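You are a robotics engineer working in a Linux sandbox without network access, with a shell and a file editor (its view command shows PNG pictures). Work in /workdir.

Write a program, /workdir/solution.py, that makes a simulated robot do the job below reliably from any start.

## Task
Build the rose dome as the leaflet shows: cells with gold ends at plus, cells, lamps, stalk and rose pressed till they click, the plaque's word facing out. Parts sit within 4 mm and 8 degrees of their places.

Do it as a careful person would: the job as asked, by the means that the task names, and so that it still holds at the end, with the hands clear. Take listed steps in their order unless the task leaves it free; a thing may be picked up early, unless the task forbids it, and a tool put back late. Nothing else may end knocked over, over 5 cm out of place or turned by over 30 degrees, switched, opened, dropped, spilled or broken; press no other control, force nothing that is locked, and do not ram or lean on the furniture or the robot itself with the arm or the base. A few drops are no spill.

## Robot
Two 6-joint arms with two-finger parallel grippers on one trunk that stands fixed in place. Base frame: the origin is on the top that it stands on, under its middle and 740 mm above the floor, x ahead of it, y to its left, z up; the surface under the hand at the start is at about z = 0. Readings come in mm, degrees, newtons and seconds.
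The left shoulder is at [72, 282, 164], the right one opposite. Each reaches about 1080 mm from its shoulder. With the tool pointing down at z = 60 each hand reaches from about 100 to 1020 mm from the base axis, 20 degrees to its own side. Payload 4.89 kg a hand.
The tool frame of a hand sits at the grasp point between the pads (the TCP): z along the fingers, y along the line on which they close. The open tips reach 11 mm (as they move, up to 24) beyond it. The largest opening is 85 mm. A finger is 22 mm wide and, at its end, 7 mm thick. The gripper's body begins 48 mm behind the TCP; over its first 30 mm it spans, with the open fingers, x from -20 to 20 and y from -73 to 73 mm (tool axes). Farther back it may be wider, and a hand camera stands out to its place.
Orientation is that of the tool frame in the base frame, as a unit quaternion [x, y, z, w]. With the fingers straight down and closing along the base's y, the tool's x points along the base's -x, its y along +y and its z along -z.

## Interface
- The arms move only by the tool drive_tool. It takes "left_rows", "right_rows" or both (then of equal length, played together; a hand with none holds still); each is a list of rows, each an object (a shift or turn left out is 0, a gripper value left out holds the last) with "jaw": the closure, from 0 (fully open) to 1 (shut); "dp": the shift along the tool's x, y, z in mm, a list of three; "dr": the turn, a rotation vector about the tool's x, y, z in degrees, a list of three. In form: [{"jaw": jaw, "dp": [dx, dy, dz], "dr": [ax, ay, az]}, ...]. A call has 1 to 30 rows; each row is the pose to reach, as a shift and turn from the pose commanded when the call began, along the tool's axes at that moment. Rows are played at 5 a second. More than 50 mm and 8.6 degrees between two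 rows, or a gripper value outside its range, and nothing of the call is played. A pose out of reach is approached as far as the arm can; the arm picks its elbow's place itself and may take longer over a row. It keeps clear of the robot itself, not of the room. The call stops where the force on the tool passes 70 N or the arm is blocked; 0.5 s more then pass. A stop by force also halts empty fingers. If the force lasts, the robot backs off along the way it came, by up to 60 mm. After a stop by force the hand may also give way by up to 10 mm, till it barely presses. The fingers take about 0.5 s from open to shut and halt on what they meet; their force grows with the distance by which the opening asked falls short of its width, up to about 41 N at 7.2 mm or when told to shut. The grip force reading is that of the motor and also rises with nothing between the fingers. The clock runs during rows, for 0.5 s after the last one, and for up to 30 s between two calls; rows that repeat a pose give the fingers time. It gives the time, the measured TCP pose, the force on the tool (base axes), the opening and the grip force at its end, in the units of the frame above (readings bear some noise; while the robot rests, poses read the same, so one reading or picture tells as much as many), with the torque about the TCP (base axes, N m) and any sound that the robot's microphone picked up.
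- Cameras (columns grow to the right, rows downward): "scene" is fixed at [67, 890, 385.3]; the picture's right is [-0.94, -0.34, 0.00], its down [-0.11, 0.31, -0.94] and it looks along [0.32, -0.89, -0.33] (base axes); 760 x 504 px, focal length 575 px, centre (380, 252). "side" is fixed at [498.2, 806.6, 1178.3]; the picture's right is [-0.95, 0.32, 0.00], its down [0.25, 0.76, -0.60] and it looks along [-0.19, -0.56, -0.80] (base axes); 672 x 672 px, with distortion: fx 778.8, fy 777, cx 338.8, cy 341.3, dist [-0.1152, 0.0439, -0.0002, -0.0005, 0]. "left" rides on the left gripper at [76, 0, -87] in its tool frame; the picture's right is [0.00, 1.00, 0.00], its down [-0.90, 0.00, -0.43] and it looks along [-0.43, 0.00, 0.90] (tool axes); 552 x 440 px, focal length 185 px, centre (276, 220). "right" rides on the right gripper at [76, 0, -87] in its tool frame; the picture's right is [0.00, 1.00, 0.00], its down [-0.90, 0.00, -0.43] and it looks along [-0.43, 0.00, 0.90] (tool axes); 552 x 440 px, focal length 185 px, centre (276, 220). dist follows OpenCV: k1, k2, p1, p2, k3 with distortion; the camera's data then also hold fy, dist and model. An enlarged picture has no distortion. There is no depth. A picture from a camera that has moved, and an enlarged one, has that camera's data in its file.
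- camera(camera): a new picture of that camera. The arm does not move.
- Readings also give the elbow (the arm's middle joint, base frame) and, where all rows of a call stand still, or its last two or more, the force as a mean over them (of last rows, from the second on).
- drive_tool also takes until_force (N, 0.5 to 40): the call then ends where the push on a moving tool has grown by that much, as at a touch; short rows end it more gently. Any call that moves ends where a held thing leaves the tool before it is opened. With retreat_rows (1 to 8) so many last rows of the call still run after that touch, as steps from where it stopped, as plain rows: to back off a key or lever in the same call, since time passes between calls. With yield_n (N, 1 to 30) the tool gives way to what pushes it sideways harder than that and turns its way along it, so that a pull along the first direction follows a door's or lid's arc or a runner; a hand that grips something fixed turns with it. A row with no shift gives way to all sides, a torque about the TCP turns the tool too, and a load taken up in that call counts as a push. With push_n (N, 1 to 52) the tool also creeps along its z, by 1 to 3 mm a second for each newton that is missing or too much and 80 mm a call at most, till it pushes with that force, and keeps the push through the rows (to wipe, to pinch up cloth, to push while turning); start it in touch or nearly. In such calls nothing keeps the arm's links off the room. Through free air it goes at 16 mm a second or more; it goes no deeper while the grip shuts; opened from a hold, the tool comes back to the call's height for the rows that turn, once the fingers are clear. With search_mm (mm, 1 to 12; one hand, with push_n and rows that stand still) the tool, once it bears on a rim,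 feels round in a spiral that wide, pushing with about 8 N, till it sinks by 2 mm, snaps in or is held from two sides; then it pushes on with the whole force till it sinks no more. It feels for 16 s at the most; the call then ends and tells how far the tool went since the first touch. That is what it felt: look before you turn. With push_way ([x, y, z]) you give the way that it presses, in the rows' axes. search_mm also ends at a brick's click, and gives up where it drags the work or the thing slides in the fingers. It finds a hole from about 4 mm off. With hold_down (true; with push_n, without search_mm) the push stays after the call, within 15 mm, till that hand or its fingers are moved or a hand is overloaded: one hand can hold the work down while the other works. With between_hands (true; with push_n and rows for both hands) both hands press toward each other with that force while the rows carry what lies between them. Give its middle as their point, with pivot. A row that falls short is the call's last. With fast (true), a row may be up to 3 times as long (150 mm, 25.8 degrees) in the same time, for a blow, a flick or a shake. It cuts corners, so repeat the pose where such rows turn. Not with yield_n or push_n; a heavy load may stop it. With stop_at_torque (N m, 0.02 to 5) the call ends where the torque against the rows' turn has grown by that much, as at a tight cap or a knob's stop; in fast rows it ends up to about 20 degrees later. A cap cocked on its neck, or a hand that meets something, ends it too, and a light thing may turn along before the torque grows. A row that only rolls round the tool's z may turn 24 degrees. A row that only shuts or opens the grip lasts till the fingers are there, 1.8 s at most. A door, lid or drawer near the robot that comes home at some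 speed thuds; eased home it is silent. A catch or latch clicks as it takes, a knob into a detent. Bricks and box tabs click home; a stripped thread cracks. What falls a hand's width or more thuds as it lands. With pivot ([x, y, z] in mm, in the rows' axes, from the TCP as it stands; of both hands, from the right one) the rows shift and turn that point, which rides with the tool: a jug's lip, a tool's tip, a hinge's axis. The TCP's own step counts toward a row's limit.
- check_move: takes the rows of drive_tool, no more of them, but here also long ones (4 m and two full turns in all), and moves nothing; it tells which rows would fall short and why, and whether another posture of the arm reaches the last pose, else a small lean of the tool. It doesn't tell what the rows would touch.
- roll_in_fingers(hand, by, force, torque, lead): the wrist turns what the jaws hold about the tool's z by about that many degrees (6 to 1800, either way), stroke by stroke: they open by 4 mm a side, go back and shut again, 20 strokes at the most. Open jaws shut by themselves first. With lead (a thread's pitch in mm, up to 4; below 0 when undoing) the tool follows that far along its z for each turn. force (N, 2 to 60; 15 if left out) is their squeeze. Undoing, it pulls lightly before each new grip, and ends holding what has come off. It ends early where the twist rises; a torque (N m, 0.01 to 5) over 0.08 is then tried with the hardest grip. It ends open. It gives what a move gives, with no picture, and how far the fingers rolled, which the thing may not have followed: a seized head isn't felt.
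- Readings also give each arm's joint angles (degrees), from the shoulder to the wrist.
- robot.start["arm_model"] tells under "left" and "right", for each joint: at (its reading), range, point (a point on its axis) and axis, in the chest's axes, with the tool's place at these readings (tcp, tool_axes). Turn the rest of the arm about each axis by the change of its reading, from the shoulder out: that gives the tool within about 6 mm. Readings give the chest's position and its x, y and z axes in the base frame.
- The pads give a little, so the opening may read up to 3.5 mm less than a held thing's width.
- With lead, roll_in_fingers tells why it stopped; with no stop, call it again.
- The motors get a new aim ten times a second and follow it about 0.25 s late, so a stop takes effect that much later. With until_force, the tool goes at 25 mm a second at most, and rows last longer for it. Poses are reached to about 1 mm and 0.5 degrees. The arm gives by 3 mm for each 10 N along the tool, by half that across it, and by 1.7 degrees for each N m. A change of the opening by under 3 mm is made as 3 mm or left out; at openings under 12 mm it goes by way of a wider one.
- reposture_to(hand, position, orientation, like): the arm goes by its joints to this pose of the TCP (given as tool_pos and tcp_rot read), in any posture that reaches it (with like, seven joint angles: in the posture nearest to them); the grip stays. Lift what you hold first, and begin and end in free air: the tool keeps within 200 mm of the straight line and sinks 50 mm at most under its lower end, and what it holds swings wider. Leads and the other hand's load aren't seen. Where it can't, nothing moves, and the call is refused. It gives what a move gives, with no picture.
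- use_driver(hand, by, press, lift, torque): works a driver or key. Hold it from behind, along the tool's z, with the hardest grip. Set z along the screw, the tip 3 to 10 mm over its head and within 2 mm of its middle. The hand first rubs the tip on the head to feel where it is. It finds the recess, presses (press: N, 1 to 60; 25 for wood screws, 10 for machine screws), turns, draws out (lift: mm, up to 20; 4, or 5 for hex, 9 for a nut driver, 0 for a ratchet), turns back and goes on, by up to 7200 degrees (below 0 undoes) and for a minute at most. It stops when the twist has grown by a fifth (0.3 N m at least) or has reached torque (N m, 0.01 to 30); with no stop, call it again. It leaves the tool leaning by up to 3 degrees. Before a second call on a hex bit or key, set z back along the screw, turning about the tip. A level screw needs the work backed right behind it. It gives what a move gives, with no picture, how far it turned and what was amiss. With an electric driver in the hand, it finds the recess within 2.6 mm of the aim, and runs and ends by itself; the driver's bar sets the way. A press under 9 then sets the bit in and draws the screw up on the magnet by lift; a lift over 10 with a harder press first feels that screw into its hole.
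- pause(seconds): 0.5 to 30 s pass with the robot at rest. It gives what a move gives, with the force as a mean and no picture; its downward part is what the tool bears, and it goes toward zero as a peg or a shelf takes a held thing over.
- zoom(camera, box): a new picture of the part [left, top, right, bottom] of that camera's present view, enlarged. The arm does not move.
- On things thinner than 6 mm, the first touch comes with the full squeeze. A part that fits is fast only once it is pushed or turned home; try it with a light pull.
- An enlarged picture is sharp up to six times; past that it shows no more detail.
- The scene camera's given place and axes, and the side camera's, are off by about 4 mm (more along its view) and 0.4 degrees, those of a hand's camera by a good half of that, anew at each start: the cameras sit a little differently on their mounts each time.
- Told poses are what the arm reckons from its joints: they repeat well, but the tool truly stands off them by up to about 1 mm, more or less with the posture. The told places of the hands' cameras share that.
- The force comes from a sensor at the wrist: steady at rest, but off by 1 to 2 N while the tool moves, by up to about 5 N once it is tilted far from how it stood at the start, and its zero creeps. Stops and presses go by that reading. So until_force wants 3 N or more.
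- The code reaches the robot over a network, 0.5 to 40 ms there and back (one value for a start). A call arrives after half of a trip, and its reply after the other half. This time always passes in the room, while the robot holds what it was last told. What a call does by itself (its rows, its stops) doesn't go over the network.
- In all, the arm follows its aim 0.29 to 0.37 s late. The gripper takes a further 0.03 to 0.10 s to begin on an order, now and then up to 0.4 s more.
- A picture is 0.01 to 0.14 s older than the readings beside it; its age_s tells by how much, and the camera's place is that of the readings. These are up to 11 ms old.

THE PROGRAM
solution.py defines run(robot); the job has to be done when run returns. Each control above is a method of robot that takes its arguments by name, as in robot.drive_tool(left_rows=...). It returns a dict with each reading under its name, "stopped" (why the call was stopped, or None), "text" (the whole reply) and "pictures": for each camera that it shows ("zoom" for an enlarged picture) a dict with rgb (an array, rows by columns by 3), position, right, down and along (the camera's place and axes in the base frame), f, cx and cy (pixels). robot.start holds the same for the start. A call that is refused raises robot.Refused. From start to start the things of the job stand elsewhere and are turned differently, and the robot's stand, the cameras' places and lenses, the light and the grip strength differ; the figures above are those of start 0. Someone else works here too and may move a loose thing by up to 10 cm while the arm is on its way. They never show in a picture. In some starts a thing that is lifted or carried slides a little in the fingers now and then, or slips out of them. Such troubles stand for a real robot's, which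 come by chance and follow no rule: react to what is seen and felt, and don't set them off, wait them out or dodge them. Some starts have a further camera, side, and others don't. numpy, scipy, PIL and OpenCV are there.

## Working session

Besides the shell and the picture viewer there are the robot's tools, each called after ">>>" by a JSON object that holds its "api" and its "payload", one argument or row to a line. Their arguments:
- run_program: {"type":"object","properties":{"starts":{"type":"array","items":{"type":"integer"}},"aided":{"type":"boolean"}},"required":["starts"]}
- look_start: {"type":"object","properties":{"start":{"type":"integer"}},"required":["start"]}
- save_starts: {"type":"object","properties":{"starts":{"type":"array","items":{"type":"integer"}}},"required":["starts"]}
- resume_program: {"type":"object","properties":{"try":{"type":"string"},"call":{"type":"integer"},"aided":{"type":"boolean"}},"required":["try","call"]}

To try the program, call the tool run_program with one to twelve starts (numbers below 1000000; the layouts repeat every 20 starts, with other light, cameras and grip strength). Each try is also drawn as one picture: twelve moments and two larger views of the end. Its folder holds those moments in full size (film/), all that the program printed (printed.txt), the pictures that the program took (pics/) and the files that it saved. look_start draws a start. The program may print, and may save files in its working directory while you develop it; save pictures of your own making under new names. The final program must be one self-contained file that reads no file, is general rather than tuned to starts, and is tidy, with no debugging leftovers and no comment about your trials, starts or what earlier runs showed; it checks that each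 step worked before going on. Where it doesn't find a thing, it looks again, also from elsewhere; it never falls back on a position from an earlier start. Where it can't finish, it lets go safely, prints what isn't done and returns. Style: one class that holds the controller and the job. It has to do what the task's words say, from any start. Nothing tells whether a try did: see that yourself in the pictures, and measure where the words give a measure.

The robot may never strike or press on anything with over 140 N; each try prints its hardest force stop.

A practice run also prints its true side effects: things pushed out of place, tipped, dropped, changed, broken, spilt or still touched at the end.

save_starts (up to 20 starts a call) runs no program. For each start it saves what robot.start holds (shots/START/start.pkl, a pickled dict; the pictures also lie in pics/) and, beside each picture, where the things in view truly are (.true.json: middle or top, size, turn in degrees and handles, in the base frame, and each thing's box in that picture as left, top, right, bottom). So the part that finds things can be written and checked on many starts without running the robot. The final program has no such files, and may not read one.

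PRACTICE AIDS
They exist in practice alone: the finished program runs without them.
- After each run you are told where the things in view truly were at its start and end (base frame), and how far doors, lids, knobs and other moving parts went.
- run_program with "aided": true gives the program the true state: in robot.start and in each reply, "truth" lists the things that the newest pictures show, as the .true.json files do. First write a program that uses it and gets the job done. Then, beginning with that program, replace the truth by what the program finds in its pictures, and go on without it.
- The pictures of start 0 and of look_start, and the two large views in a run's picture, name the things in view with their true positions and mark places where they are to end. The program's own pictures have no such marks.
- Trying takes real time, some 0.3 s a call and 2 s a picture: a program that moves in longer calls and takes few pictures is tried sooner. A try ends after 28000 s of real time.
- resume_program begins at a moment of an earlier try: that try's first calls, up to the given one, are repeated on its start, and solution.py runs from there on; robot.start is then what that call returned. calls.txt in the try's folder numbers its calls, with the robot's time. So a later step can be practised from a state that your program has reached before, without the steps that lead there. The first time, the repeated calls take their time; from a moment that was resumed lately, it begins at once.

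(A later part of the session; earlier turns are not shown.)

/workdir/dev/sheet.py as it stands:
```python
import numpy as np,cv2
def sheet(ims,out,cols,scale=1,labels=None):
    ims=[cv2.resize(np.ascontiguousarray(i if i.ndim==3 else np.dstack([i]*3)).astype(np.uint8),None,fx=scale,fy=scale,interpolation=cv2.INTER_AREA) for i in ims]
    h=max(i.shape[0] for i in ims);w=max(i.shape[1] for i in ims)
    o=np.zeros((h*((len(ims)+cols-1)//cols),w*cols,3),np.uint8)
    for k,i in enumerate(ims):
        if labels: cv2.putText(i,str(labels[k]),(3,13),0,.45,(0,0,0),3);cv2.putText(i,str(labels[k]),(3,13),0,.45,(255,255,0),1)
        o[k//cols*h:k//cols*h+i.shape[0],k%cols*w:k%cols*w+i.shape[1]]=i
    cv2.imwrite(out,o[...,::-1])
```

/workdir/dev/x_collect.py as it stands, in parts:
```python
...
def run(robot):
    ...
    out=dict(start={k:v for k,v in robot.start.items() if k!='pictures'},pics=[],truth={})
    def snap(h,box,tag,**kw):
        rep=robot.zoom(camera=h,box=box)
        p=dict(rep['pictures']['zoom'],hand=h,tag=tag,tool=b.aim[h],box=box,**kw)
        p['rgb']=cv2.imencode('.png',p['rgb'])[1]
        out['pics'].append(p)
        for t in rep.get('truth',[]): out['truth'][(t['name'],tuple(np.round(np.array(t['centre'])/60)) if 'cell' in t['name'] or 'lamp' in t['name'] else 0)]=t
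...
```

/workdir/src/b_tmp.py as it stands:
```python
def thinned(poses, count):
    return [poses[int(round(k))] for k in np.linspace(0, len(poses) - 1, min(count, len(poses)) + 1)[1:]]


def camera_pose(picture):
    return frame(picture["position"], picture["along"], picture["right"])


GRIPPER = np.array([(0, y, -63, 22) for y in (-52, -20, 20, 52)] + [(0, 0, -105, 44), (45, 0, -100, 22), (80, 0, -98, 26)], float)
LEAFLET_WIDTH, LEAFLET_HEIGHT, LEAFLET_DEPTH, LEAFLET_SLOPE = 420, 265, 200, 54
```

>>> {"api": "run_program", "payload": {
  "starts": [24,25],
  "aided": true
}}

```text
start 24: the program crashed; ended at 5 s after 14 calls; force stops 0; side effects: none; picture: runs/014_start24/film.png
truly, at the start (base frame, mm): dome base middle [255.0, 84.0, 15.0], turned -84.0 degrees; moss deck middle [401.0, 447.0, 17.0], turned 27.0 degrees; rose leaf collar middle [291.0, -349.0, 15.0], turned 113.0 degrees; clear dome middle [423.0, -248.0, 88.0], turned 176.0 degrees; battery cell middle [251.0, 385.0, 15.0], turned -90.0 degrees; battery cell middle [251.0, 295.0, 15.0], turned -90.0 degrees; lamp plug middle [282.0, 400.0, 15.0], turned -117.0 degrees; lamp plug middle [512.0, 279.0, 15.0], turned -121.0 degrees; rose stalk middle [305.0, -149.0, 48.0], turned -92.0 degrees; velvet rose head middle [221.0, -182.0, 35.0], turned -40.0 degrees; rose dome leaflet middle [630.0, 33.0, 133.0], turned -90.0 degrees; rose dome parts board middle [360.0, 340.0, 10.0], turned -90.0 degrees; rose dome trimmings board middle [327.0, -225.0, 11.0], turned -92.0 degrees
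truly, at the end (base frame, mm): dome base middle [255.0, 84.0, 15.0], turned -84.0 degrees; moss deck middle [401.0, 447.0, 17.0], turned 27.0 degrees; rose leaf collar middle [291.0, -349.0, 15.0], turned 113.0 degrees; brass plaque middle [221.0, -262.0, 22.0], turned -92.0 degrees; clear dome middle [423.0, -248.0, 88.0], turned 176.0 degrees; battery cell middle [251.0, 385.0, 15.0], turned -90.0 degrees; battery cell middle [251.0, 295.0, 15.0], turned -90.0 degrees; lamp plug middle [282.0, 400.0, 15.0], turned -117.0 degrees; lamp plug middle [512.0, 279.0, 15.0], turned -121.0 degrees; rose stalk middle [305.0, -149.0, 48.0], turned -92.0 degrees; velvet rose head middle [221.0, -182.0, 35.0], turned -40.0 degrees; rose dome trimmings board middle [327.0, -225.0, 11.0], turned -92.0 degrees; rose dome parts board middle [360.0, 340.0, 10.0], turned -90.0 degrees
Traceback (most recent call last):
  File "solution.py", line 324, in run
    L=[t for t in T if 'leaflet' in t['name']][0]
      ~~~~~~~~~~~~~~~~~~~~~~~~~~~~~~~~~~~~~~~~^^^
IndexError: list index out of range

start 25: the program crashed; ended at 7 s after 14 calls; force stops 0; side effects: none; picture: runs/014_start25/film.png
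truly, at the start (base frame, mm): dome base middle [326.0, -58.0, 15.0], turned 113.0 degrees; moss deck middle [414.0, 320.0, 17.0], turned -6.0 degrees; rose leaf collar middle [285.0, -365.0, 17.0], turned -90.0 degrees; brass plaque middle [205.0, -370.0, 22.0], turned -90.0 degrees; clear dome middle [450.0, -379.0, 88.0], turned 6.0 degrees; battery cell middle [208.0, 281.0, 15.0], turned -92.0 degrees; battery cell middle [204.0, 191.0, 15.0], turned -92.0 degrees; lamp plug middle [398.0, 151.0, 15.0], turned -47.0 degrees; lamp plug middle [245.0, 333.0, 15.0], turned 66.0 degrees; rose stalk middle [285.0, -255.0, 48.0], turned -90.0 degrees; velvet rose head middle [103.0, -229.0, 27.0], turned 83.0 degrees; rose dome leaflet middle [585.0, -45.0, 133.0], turned -90.0 degrees; rose dome trimmings board middle [310.0, -330.0, 11.0], turned -90.0 degrees
truly, at the end (base frame, mm): dome base middle [326.0, -58.0, 15.0], turned 113.0 degrees; moss deck middle [414.0, 320.0, 17.0], turned -6.0 degrees; rose leaf collar middle [285.0, -365.0, 17.0], turned -90.0 degrees; brass plaque middle [205.0, -370.0, 22.0], turned -90.0 degrees; clear dome middle [450.0, -379.0, 88.0], turned 6.0 degrees; battery cell middle [208.0, 281.0, 15.0], turned -92.0 degrees; battery cell middle [204.0, 191.0, 15.0], turned -92.0 degrees; lamp plug middle [398.0, 151.0, 15.0], turned -47.0 degrees; lamp plug middle [245.0, 333.0, 15.0], turned 66.0 degrees; rose stalk middle [285.0, -255.0, 48.0], turned -90.0 degrees; velvet rose head middle [103.0, -229.0, 27.0], turned 83.0 degrees; rose dome parts board middle [314.0, 232.0, 10.0], turned -92.0 degrees; rose dome trimmings board middle [310.0, -330.0, 11.0], turned -90.0 degrees
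Traceback (most recent call last):
  File "solution.py", line 324, in run
    L=[t for t in T if 'leaflet' in t['name']][0]
      ~~~~~~~~~~~~~~~~~~~~~~~~~~~~~~~~~~~~~~~~^^^
IndexError: list index out of range
```

```bash
cd /workdir; python3 - <<'E'
s=open('dev/x_collect.py').read()
s=s.replace("    def snap(h,box,tag,**kw):","    for t in robot.start['truth']:\n        if 'leaflet' in t['name'] or 'board' in t['name']: out['truth'][(t['name'],0)]=t\n    def snap(h,box,tag,**kw):")
s=s.replace("L=[t for t in T if 'leaflet' in t['name']][0]","L=([t for t in T if 'leaflet' in t['name']]+[dict(centre=[585,0,0],yaw=-90)])[0]")
open('dev/x_collect.py','w').write(s)
E
cat src/a_head.py src/b_tmp.py src/c_motion.py dev/x_collect.py > solution.py
```

```text
(no output)
```

>>> {"api": "run_program", "payload": {
  "starts": [24,25],
  "aided": true
}}

```text
start 24: the program ran to its end; ended at 191 s after 180 calls; force stops 0; side effects: none; picture: runs/015_start24/film.png
truly, at the start (base frame, mm): dome base middle [255.0, 84.0, 15.0], turned -84.0 degrees; moss deck middle [401.0, 447.0, 17.0], turned 27.0 degrees; rose leaf collar middle [291.0, -349.0, 15.0], turned 113.0 degrees; clear dome middle [423.0, -248.0, 88.0], turned 176.0 degrees; battery cell middle [251.0, 385.0, 15.0], turned -90.0 degrees; battery cell middle [251.0, 295.0, 15.0], turned -90.0 degrees; lamp plug middle [282.0, 400.0, 15.0], turned -117.0 degrees; lamp plug middle [512.0, 279.0, 15.0], turned -121.0 degrees; rose stalk middle [305.0, -149.0, 48.0], turned -92.0 degrees; velvet rose head middle [221.0, -182.0, 35.0], turned -40.0 degrees; rose dome leaflet middle [630.0, 33.0, 133.0], turned -90.0 degrees; rose dome parts board middle [360.0, 340.0, 10.0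], turned -90.0 degrees; rose dome trimmings board middle [327.0, -225.0, 11.0], turned -92.0 degrees
truly, at the end (base frame, mm): dome base middle [255.0, 84.0, 15.0], turned -84.0 degrees; moss deck middle [401.0, 447.0, 17.0], turned 27.0 degrees; rose leaf collar middle [291.0, -349.0, 15.0], turned 113.0 degrees; brass plaque middle [221.0, -262.0, 22.0], turned -92.0 degrees; clear dome middle [423.0, -248.0, 88.0], turned 176.0 degrees; battery cell middle [251.0, 385.0, 15.0], turned -90.0 degrees; battery cell middle [251.0, 295.0, 15.0], turned -90.0 degrees; lamp plug middle [282.0, 400.0, 15.0], turned -117.0 degrees; lamp plug middle [512.0, 279.0, 15.0], turned -121.0 degrees; rose stalk middle [305.0, -149.0, 48.0], turned -92.0 degrees; velvet rose head middle [221.0, -182.0, 35.0], turned -40.0 degrees; rose dome trimmings board middle [327.0, -225.0, 11.0], turned -92.0 degrees; rose dome leaflet middle [630.0, 33.0, 133.0], turned -90.0 degrees

start 25: the program ran to its end; ended at 180 s after 169 calls; force stops 0; side effects: none; picture: runs/015_start25/film.png
truly, at the start (base frame, mm): dome base middle [326.0, -58.0, 15.0], turned 113.0 degrees; moss deck middle [414.0, 320.0, 17.0], turned -6.0 degrees; rose leaf collar middle [285.0, -365.0, 17.0], turned -90.0 degrees; brass plaque middle [205.0, -370.0, 22.0], turned -90.0 degrees; clear dome middle [450.0, -379.0, 88.0], turned 6.0 degrees; battery cell middle [208.0, 281.0, 15.0], turned -92.0 degrees; battery cell middle [204.0, 191.0, 15.0], turned -92.0 degrees; lamp plug middle [398.0, 151.0, 15.0], turned -47.0 degrees; lamp plug middle [245.0, 333.0, 15.0], turned 66.0 degrees; rose stalk middle [285.0, -255.0, 48.0], turned -90.0 degrees; velvet rose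 head middle [103.0, -229.0, 27.0], turned 83.0 degrees; rose dome leaflet middle [585.0, -45.0, 133.0], turned -90.0 degrees; rose dome trimmings board middle [310.0, -330.0, 11.0], turned -90.0 degrees
truly, at the end (base frame, mm): dome base middle [326.0, -58.0, 15.0], turned 113.0 degrees; moss deck middle [414.0, 320.0, 17.0], turned -6.0 degrees; rose leaf collar middle [285.0, -365.0, 17.0], turned -90.0 degrees; brass plaque middle [205.0, -370.0, 22.0], turned -90.0 degrees; clear dome middle [450.0, -379.0, 88.0], turned 6.0 degrees; battery cell middle [208.0, 281.0, 15.0], turned -92.0 degrees; battery cell middle [204.0, 191.0, 15.0], turned -92.0 degrees; lamp plug middle [398.0, 151.0, 15.0], turned -47.0 degrees; lamp plug middle [245.0, 333.0, 15.0], turned 66.0 degrees; rose stalk middle [285.0, -255.0, 48.0], turned -90.0 degrees; velvet rose head middle [103.0, -229.0, 27.0], turned 83.0 degrees; rose dome trimmings board middle [310.0, -330.0, 11.0], turned -90.0 degrees; rose dome leaflet middle [585.0, -45.0, 133.0], turned -90.0 degrees
no view right collar 50 [ 285. -365.   17.]
no view right plaque 50 [ 205. -370.   22.]
```

```bash
cd /workdir; cat > dev/data.py <<'E'
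import pickle,glob,cv2,numpy as np,sys
sys.path.insert(0,'/workdir/dev')
from sheet import sheet
def starts(): return sorted({int(f.split('start')[1].split('/')[0]) for f in glob.glob('/workdir/runs/01[5-9]_start*/survey.pkl')})
def load(s):
    d=pickle.load(open(sorted(glob.glob(f'/workdir/runs/01[5-9]_start{s}/survey.pkl'))[-1],'rb'))
    for p in d['pics']: p['rgb']=cv2.imdecode(p['rgb'],1)
    return d
E
python3 - <<'E'
import sys;sys.path.insert(0,'dev')
from data import *
d=load(24)
sheet([p['rgb'] for p in d['pics']],'/tmp/m.png',8,.42,[p['tag'] for p in d['pics']])
E
```

```text
(no output)
```

View /tmp/m.png

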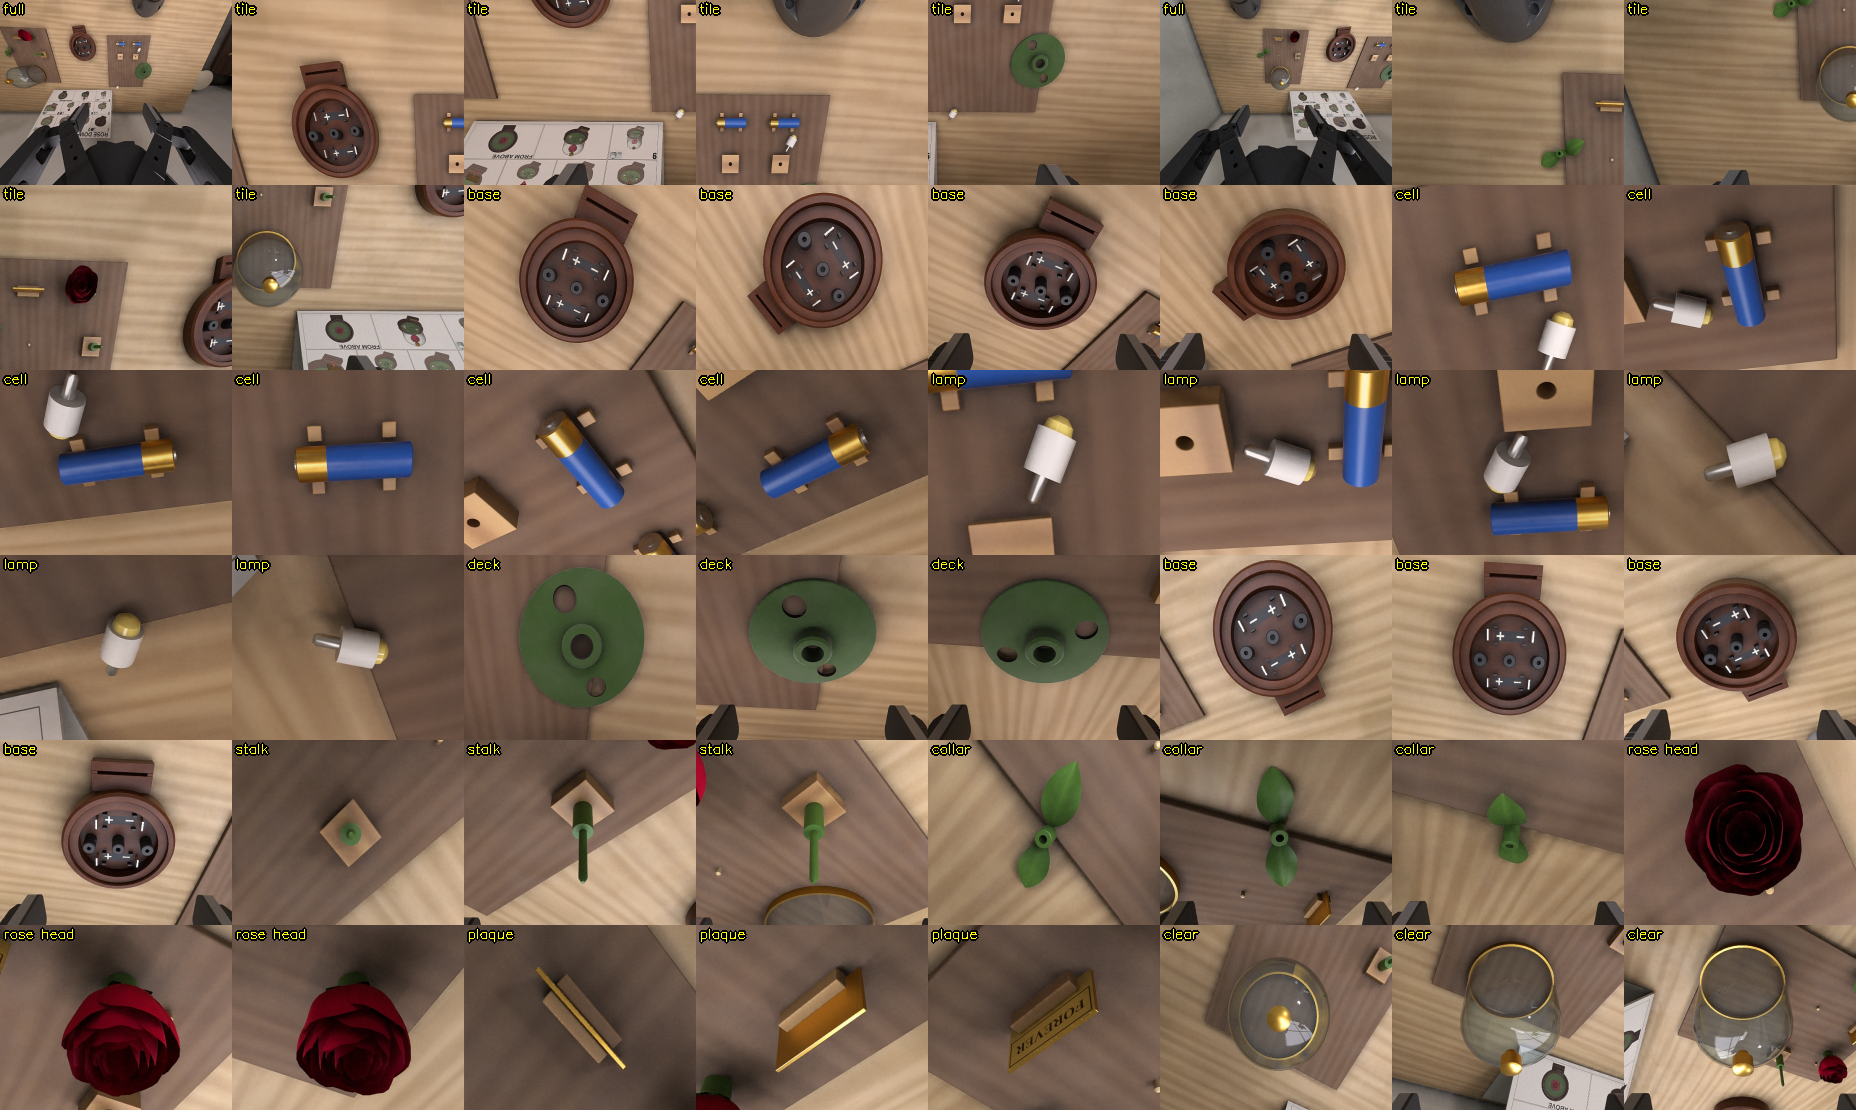

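>>> {"api": "run_program", "payload": {
  "starts": [26,27,28,29,30,31,32,33,34],
  "aided": true
}}

```text
start 26: the program ran to its end; ended at 191 s after 192 calls; force stops 0; side effects: none; picture: runs/016_start26/film.png
truly, at the start (base frame, mm): dome base middle [290.0, -11.0, 15.0], turned 8.0 degrees; moss deck middle [395.0, 337.0, 17.0], turned -108.0 degrees; rose leaf collar middle [258.0, -466.0, 10.0], turned 164.0 degrees; brass plaque middle [214.0, -368.0, 22.0], turned -91.0 degrees; clear dome middle [446.0, -374.0, 88.0], turned 159.0 degrees; battery cell middle [210.0, 296.0, 15.0], turned -93.0 degrees; battery cell middle [205.0, 206.0, 15.0], turned -93.0 degrees; lamp plug middle [267.0, 144.0, 15.0], turned 51.0 degrees; lamp plug middle [287.0, 344.0, 15.0], turned 102.0 degrees; rose stalk middle [296.0, -255.0, 48.0], turned -91.0 degrees; velvet rose head middle [134.0, -238.0, 27.0], turned -105.0 degrees; rose dome leaflet middle [591.0, -42.0, 133.0], turned -89.0 degrees; rose dome trimmings board middle [319.0, -330.0, 11.0], turned -91.0 degrees; rose dome parts board middle [316.0, 246.0, 10.0], turned -93.0 degrees
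truly, at the end (base frame, mm): dome base middle [290.0, -11.0, 15.0], turned 8.0 degrees; moss deck middle [395.0, 337.0, 17.0], turned -108.0 degrees; rose leaf collar middle [258.0, -466.0, 10.0], turned 164.0 degrees; brass plaque middle [214.0, -368.0, 22.0], turned -91.0 degrees; clear dome middle [446.0, -374.0, 88.0], turned 159.0 degrees; battery cell middle [210.0, 296.0, 15.0], turned -93.0 degrees; battery cell middle [205.0, 206.0, 15.0], turned -93.0 degrees; lamp plug middle [267.0, 144.0, 15.0], turned 51.0 degrees; lamp plug middle [287.0, 344.0, 15.0], turned 102.0 degrees; rose stalk middle [296.0, -255.0, 48.0], turned -91.0 degrees; velvet rose head middle [134.0, -238.0, 27.0], turned -105.0 degrees; rose dome trimmings board middle [319.0, -330.0, 11.0], turned -91.0 degrees; rose dome leaflet middle [591.0, -42.0, 133.0], turned -89.0 degrees
no view right rose head 50 [ 134. -238.   27.]
no view right plaque 50 [ 214. -368.   22.]

start 27: the program ran to its end; ended at 177 s after 176 calls; force stops 0; side effects: none; picture: runs/016_start27/film.png
truly, at the start (base frame, mm): dome base middle [306.0, 0.0, 15.0], turned 58.0 degrees; moss deck middle [489.0, 360.0, 17.0], turned 158.0 degrees; rose leaf collar middle [310.0, -314.0, 17.0], turned -112.0 degrees; brass plaque middle [249.0, -309.0, 22.0], turned -90.0 degrees; clear dome middle [440.0, -249.0, 88.0], turned -109.0 degrees; battery cell middle [251.0, 335.0, 15.0], turned -90.0 degrees; battery cell middle [251.0, 245.0, 15.0], turned -90.0 degrees; lamp plug middle [312.0, 202.0, 15.0], turned -164.0 degrees; lamp plug middle [512.0, 213.0, 15.0], turned -105.0 degrees; rose stalk middle [329.0, -195.0, 48.0], turned -90.0 degrees; velvet rose head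 middle [217.0, -189.0, 35.0], turned 111.0 degrees; rose dome leaflet middle [635.0, 5.0, 133.0], turned -90.0 degrees; rose dome trimmings board middle [354.0, -270.0, 11.0], turned -90.0 degrees; rose dome parts board middle [360.0, 290.0, 10.0], turned -90.0 degrees
truly, at the end (base frame, mm): dome base middle [306.0, 0.0, 15.0], turned 58.0 degrees; moss deck middle [489.0, 360.0, 17.0], turned 158.0 degrees; rose leaf collar middle [310.0, -314.0, 17.0], turned -112.0 degrees; brass plaque middle [249.0, -309.0, 22.0], turned -90.0 degrees; clear dome middle [440.0, -249.0, 88.0], turned -109.0 degrees; battery cell middle [251.0, 335.0, 15.0], turned -90.0 degrees; battery cell middle [251.0, 245.0, 15.0], turned -90.0 degrees; lamp plug middle [312.0, 202.0, 15.0], turned -164.0 degrees; lamp plug middle [512.0, 213.0, 15.0], turned -105.0 degrees; rose stalk middle [329.0, -195.0, 48.0], turned -90.0 degrees; velvet rose head middle [217.0, -189.0, 35.0], turned 111.0 degrees; rose dome trimmings board middle [354.0, -270.0, 11.0], turned -90.0 degrees; rose dome leaflet middle [635.0, 5.0, 133.0], turned -90.0 degrees
no view right plaque 50 [ 249. -309.   22.]

start 28: the program ran to its end; ended at 192 s after 171 calls; force stops 0; side effects: none; picture: runs/016_start28/film.png
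truly, at the start (base frame, mm): dome base middle [371.0, 34.0, 15.0], turned -151.0 degrees; moss deck middle [400.0, 458.0, 17.0], turned -98.0 degrees; rose leaf collar middle [285.0, -358.0, 17.0], turned 36.0 degrees; brass plaque middle [250.0, -288.0, 22.0], turned -84.0 degrees; clear dome middle [427.0, -187.0, 88.0], turned 79.0 degrees; battery cell middle [252.0, 410.0, 15.0], turned -98.0 degrees; battery cell middle [239.0, 321.0, 15.0], turned -98.0 degrees; lamp plug middle [341.0, 254.0, 15.0], turned 84.0 degrees; lamp plug middle [324.0, 196.0, 7.0], turned -170.0 degrees; rose stalk middle [318.0, -165.0, 48.0], turned -84.0 degrees; velvet rose head middle [201.0, -204.0, 35.0], turned -177.0 degrees; rose dome leaflet middle [635.0, 55.0, 133.0], turned -90.0 degrees; rose dome parts board middle [353.0, 350.0, 10.0], turned -98.0 degrees; rose dome trimmings board middle [350.0, -237.0, 11.0], turned -84.0 degrees
truly, at the end (base frame, mm): dome base middle [371.0, 34.0, 15.0], turned -151.0 degrees; moss deck middle [400.0, 458.0, 17.0], turned -98.0 degrees; rose leaf collar middle [285.0, -358.0, 17.0], turned 36.0 degrees; brass plaque middle [250.0, -288.0, 22.0], turned -84.0 degrees; clear dome middle [409.0, -255.0, 88.0], turned 80.0 degrees; battery cell middle [252.0, 410.0, 15.0], turned -98.0 degrees; battery cell middle [239.0, 321.0, 15.0], turned -98.0 degrees; lamp plug middle [341.0, 254.0, 15.0], turned 84.0 degrees; lamp plug middle [324.0, 196.0, 7.0], turned -170.0 degrees; rose stalk middle [318.0, -165.0, 48.0], turned -84.0 degrees; velvet rose head middle [201.0, -204.0, 35.0], turned -177.0 degrees; rose dome trimmings board middle [350.0, -237.0, 11.0], turned -84.0 degrees; rose dome leaflet middle [635.0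, 55.0, 133.0], turned -90.0 degrees
no view right plaque 50 [ 250. -288.   22.]

start 29: the program ran to its end; ended at 185 s after 173 calls; force stops 0; side effects: none; picture: runs/016_start29/film.png
truly, at the start (base frame, mm): dome base middle [321.0, 94.0, 15.0], turned 178.0 degrees; moss deck middle [365.0, 374.0, 17.0], turned -173.0 degrees; rose leaf collar middle [437.0, -81.0, 17.0], turned -17.0 degrees; brass plaque middle [259.0, -220.0, 22.0], turned -90.0 degrees; clear dome middle [477.0, -195.0, 88.0], turned -12.0 degrees; battery cell middle [212.0, 407.0, 15.0], turned -81.0 degrees; battery cell middle [226.0, 318.0, 15.0], turned -81.0 degrees; lamp plug middle [483.0, 338.0, 15.0], turned 163.0 degrees; lamp plug middle [352.0, 266.0, 15.0], turned 48.0 degrees; rose stalk middle [339.0, -105.0, 48.0], turned -90.0 degrees; velvet rose head middle [95.0, -63.0, 27.0], turned 130.0 degrees; rose dome leaflet middle [635.0, 105.0, 133.0], turned -90.0 degrees; rose dome trimmings board middle [364.0, -180.0, 11.0], turned -90.0 degrees; rose dome parts board middle [327.0, 379.0, 10.0], turned -81.0 degrees
truly, at the end (base frame, mm): dome base middle [321.0, 94.0, 15.0], turned 178.0 degrees; moss deck middle [365.0, 374.0, 17.0], turned -173.0 degrees; rose leaf collar middle [437.0, -81.0, 17.0], turned -17.0 degrees; brass plaque middle [259.0, -220.0, 22.0], turned -90.0 degrees; clear dome middle [477.0, -195.0, 88.0], turned -12.0 degrees; battery cell middle [212.0, 407.0, 15.0], turned -81.0 degrees; battery cell middle [226.0, 318.0, 15.0], turned -81.0 degrees; lamp plug middle [483.0, 338.0, 15.0], turned 163.0 degrees; lamp plug middle [352.0, 266.0, 15.0], turned 48.0 degrees; rose stalk middle [339.0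, -105.0, 48.0], turned -90.0 degrees; velvet rose head middle [95.0, -63.0, 27.0], turned 130.0 degrees; rose dome trimmings board middle [364.0, -180.0, 11.0], turned -90.0 degrees; rose dome leaflet middle [635.0, 105.0, 133.0], turned -90.0 degrees

start 30: the program ran to its end; ended at 186 s after 172 calls; force stops 0; side effects: none; picture: runs/016_start30/film.png
truly, at the start (base frame, mm): dome base middle [267.0, 10.0, 15.0], turned -80.0 degrees; moss deck middle [388.0, 341.0, 17.0], turned -166.0 degrees; rose leaf collar middle [285.0, -397.0, 17.0], turned -177.0 degrees; brass plaque middle [230.0, -305.0, 22.0], turned -102.0 degrees; clear dome middle [429.0, -292.0, 88.0], turned 5.0 degrees; battery cell middle [211.0, 339.0, 15.0], turned -91.0 degrees; battery cell middle [209.0, 249.0, 15.0], turned -91.0 degrees; lamp plug middle [392.0, 257.0, 15.0], turned 72.0 degrees; lamp plug middle [329.0, 248.0, 15.0], turned -71.0 degrees; rose stalk middle [332.0, -209.0, 48.0], turned -102.0 degrees; velvet rose head middle [122.0, -194.0, 27.0], turned 147.0 degrees; rose dome leaflet middle [631.0, 34.0, 133.0], turned -89.0 degrees; rose dome trimmings board middle [341.0, -288.0, 11.0], turned -102.0 degrees; rose dome parts board middle [319.0, 292.0, 10.0], turned -91.0 degrees
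truly, at the end (base frame, mm): dome base middle [267.0, 10.0, 15.0], turned -80.0 degrees; moss deck middle [388.0, 341.0, 17.0], turned -166.0 degrees; rose leaf collar middle [285.0, -397.0, 17.0], turned -177.0 degrees; brass plaque middle [230.0, -305.0, 22.0], turned -102.0 degrees; clear dome middle [429.0, -292.0, 88.0], turned 5.0 degrees; battery cell middle [211.0, 339.0, 15.0], turned -91.0 degrees; battery cell middle [209.0, 249.0, 15.0], turned -91.0 degrees; lamp plug middle [392.0, 257.0, 15.0], turned 72.0 degrees; lamp plug middle [329.0, 248.0, 15.0], turned -71.0 degrees; rose stalk middle [332.0, -209.0, 48.0], turned -102.0 degrees; velvet rose head middle [122.0, -194.0, 27.0], turned 147.0 degrees; rose dome trimmings board middle [341.0, -288.0, 11.0], turned -102.0 degrees; rose dome leaflet middle [631.0, 34.0, 133.0], turned -89.0 degrees
no view right plaque 50 [ 230. -305.   22.]

start 31: the program ran to its end; ended at 189 s after 164 calls; force stops 0; side effects: none; picture: runs/016_start31/film.png
truly, at the start (base frame, mm): dome base middle [402.0, 34.0, 15.0], turned 92.0 degrees; moss deck middle [438.0, 277.0, 17.0], turned 120.0 degrees; rose leaf collar middle [329.0, -366.0, 10.0], turned 136.0 degrees; brass plaque middle [232.0, -282.0, 22.0], turned -86.0 degrees; clear dome middle [415.0, -173.0, 88.0], turned 150.0 degrees; battery cell middle [246.0, 403.0, 15.0], turned -89.0 degrees; battery cell middle [247.0, 313.0, 15.0], turned -89.0 degrees; lamp plug middle [343.0, 473.0, 15.0], turned 34.0 degrees; lamp plug middle [491.0, 411.0, 15.0], turned 24.0 degrees; rose stalk middle [305.0, -162.0, 48.0], turned -86.0 degrees; velvet rose head middle [199.0, -188.0, 35.0], turned 138.0 degrees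; rose dome leaflet middle [628.0, 47.0, 133.0], turned -91.0 degrees; rose dome trimmings board middle [335.0, -235.0, 11.0], turned -86.0 degrees; rose dome parts board middle [355.0, 360.0, 10.0], turned -89.0 degrees
truly, at the end (base frame, mm): dome base middle [402.0, 34.0, 15.0], turned 92.0 degrees; moss deck middle [438.0, 277.0, 17.0], turned 120.0 degrees; rose leaf collar middle [329.0, -366.0, 10.0], turned 136.0 degrees; brass plaque middle [232.0, -282.0, 22.0], turned -86.0 degrees; clear dome middle [415.0, -173.0, 88.0], turned 150.0 degrees; battery cell middle [246.0, 403.0, 15.0], turned -89.0 degrees; battery cell middle [247.0, 313.0, 15.0], turned -89.0 degrees; lamp plug middle [343.0, 473.0, 15.0], turned 34.0 degrees; lamp plug middle [491.0, 411.0, 15.0], turned 24.0 degrees; rose stalk middle [305.0, -162.0, 48.0], turned -86.0 degrees; velvet rose head middle [199.0, -188.0, 35.0], turned 138.0 degrees; rose dome trimmings board middle [335.0, -235.0, 11.0], turned -86.0 degrees; rose dome leaflet middle [628.0, 47.0, 133.0], turned -91.0 degrees

start 32: the program ran to its end; ended at 185 s after 181 calls; force stops 0; side effects: none; picture: runs/016_start32/film.png
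truly, at the start (base frame, mm): dome base middle [303.0, 7.0, 15.0], turned 72.0 degrees; moss deck middle [382.0, 360.0, 17.0], turned 80.0 degrees; rose leaf collar middle [324.0, -388.0, 17.0], turned 56.0 degrees; brass plaque middle [252.0, -332.0, 22.0], turned -80.0 degrees; clear dome middle [433.0, -228.0, 88.0], turned -4.0 degrees; battery cell middle [204.0, 313.0, 15.0], turned -83.0 degrees; battery cell middle [215.0, 224.0, 15.0], turned -83.0 degrees; lamp plug middle [422.0, 160.0, 7.0], turned 102.0 degrees; lamp plug middle [381.0, 209.0, 15.0], turned 36.0 degrees; rose stalk middle [311.0, -205.0, 48.0], turned -80.0 degrees; velvet rose head middle [237.0, -196.0, 35.0], turned -74.0 degrees; rose dome leaflet middle [636.0, -11.0, 133.0], turned -91.0 degrees; rose dome trimmings board middle [348.0, -275.0, 11.0], turned -80.0 degrees; rose dome parts board middle [318.0, 281.0, 10.0], turned -83.0 degrees
truly, at the end (base frame, mm): dome base middle [303.0, 7.0, 15.0], turned 72.0 degrees; moss deck middle [382.0, 360.0, 17.0], turned 80.0 degrees; rose leaf collar middle [324.0, -388.0, 17.0], turned 56.0 degrees; brass plaque middle [252.0, -332.0, 22.0], turned -80.0 degrees; clear dome middle [433.0, -228.0, 88.0], turned -4.0 degrees; battery cell middle [204.0, 313.0, 15.0], turned -83.0 degrees; battery cell middle [215.0, 224.0, 15.0], turned -83.0 degrees; lamp plug middle [422.0, 160.0, 7.0], turned 102.0 degrees; lamp plug middle [381.0, 209.0, 15.0], turned 36.0 degrees; rose stalk middle [311.0, -205.0, 48.0], turned -80.0 degrees; velvet rose head middle [237.0, -196.0, 35.0], turned -74.0 degrees; rose dome trimmings board middle [348.0, -275.0, 11.0], turned -80.0 degrees; rose dome leaflet middle [636.0, -11.0, 133.0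], turned -91.0 degrees
no view right plaque 50 [ 252. -332.   22.]

start 33: the program ran to its end; ended at 189 s after 168 calls; force stops 0; side effects: none; picture: runs/016_start33/film.png
truly, at the start (base frame, mm): dome base middle [280.0, 36.0, 15.0], turned 119.0 degrees; moss deck middle [456.0, 380.0, 17.0], turned 68.0 degrees; rose leaf collar middle [326.0, -395.0, 17.0], turned 127.0 degrees; brass plaque middle [262.0, -316.0, 22.0], turned -91.0 degrees; clear dome middle [443.0, -356.0, 88.0], turned 178.0 degrees; battery cell middle [251.0, 335.0, 15.0], turned -90.0 degrees; battery cell middle [251.0, 245.0, 15.0], turned -90.0 degrees; lamp plug middle [282.0, 282.0, 15.0], turned -167.0 degrees; lamp plug middle [427.0, 202.0, 15.0], turned 110.0 degrees; rose stalk middle [343.0, -201.0, 48.0], turned -91.0 degrees; velvet rose head middle [162.0, -191.0, 27.0], turned -141.0 degrees; rose dome leaflet middle [635.0, 3.0, 133.0], turned -91.0 degrees; rose dome trimmings board middle [367.0, -277.0, 11.0], turned -91.0 degrees; rose dome parts board middle [360.0, 290.0, 10.0], turned -90.0 degrees
truly, at the end (base frame, mm): dome base middle [280.0, 36.0, 15.0], turned 119.0 degrees; moss deck middle [456.0, 380.0, 17.0], turned 68.0 degrees; rose leaf collar middle [326.0, -395.0, 17.0], turned 127.0 degrees; brass plaque middle [262.0, -316.0, 22.0], turned -91.0 degrees; clear dome middle [443.0, -356.0, 88.0], turned 178.0 degrees; battery cell middle [251.0, 335.0, 15.0], turned -90.0 degrees; battery cell middle [251.0, 245.0, 15.0], turned -90.0 degrees; lamp plug middle [282.0, 282.0, 15.0], turned -167.0 degrees; lamp plug middle [427.0, 202.0, 15.0], turned 110.0 degrees; rose stalk middle [343.0, -201.0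, 48.0], turned -91.0 degrees; velvet rose head middle [162.0, -191.0, 27.0], turned -141.0 degrees; rose dome trimmings board middle [367.0, -277.0, 11.0], turned -91.0 degrees; rose dome leaflet middle [635.0, 3.0, 133.0], turned -91.0 degrees
no view right collar 50 [ 326. -395.   17.]

start 34: the program ran to its end; ended at 184 s after 169 calls; force stops 0; side effects: none; picture: runs/016_start34/film.png
truly, at the start (base frame, mm): dome base middle [334.0, -33.0, 15.0], turned -170.0 degrees; moss deck middle [462.0, 362.0, 17.0], turned 53.0 degrees; rose leaf collar middle [388.0, -238.0, 17.0], turned -16.0 degrees; brass plaque middle [182.0, -312.0, 22.0], turned -94.0 degrees; clear dome middle [430.0, -374.0, 86.0], turned 75.0 degrees; battery cell middle [205.0, 367.0, 15.0], turned -92.0 degrees; battery cell middle [203.0, 277.0, 15.0], turned -92.0 degrees; lamp plug middle [235.0, 207.0, 15.0], turned 4.0 degrees; lamp plug middle [242.0, 387.0, 15.0], turned 134.0 degrees; rose stalk middle [270.0, -203.0, 48.0], turned -94.0 degrees; velvet rose head middle [188.0, -154.0, 35.0], turned 142.0 degrees; rose dome leaflet middle [591.0, 8.0, 133.0], turned -90.0 degrees; rose dome trimmings board middle [290.0, -279.0, 11.0], turned -94.0 degrees; rose dome parts board middle [313.0, 319.0, 10.0], turned -92.0 degrees
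truly, at the end (base frame, mm): dome base middle [334.0, -33.0, 15.0], turned -170.0 degrees; moss deck middle [462.0, 362.0, 17.0], turned 53.0 degrees; rose leaf collar middle [388.0, -238.0, 17.0], turned -16.0 degrees; brass plaque middle [182.0, -312.0, 22.0], turned -94.0 degrees; clear dome middle [430.0, -374.0, 86.0], turned 75.0 degrees; battery cell middle [205.0, 367.0, 15.0], turned -92.0 degrees; battery cell middle [203.0, 277.0, 15.0], turned -92.0 degrees; lamp plug middle [235.0, 207.0, 15.0], turned 4.0 degrees; lamp plug middle [242.0, 387.0, 15.0], turned 134.0 degrees; rose stalk middle [270.0, -203.0, 48.0], turned -94.0 degrees; velvet rose head middle [188.0, -154.0, 35.0], turned 142.0 degrees; rose dome trimmings board middle [290.0, -279.0, 11.0], turned -94.0 degrees; rose dome leaflet middle [591.0, 8.0, 133.0], turned -90.0 degrees
no view right plaque 50 [ 182. -312.   22.]
```

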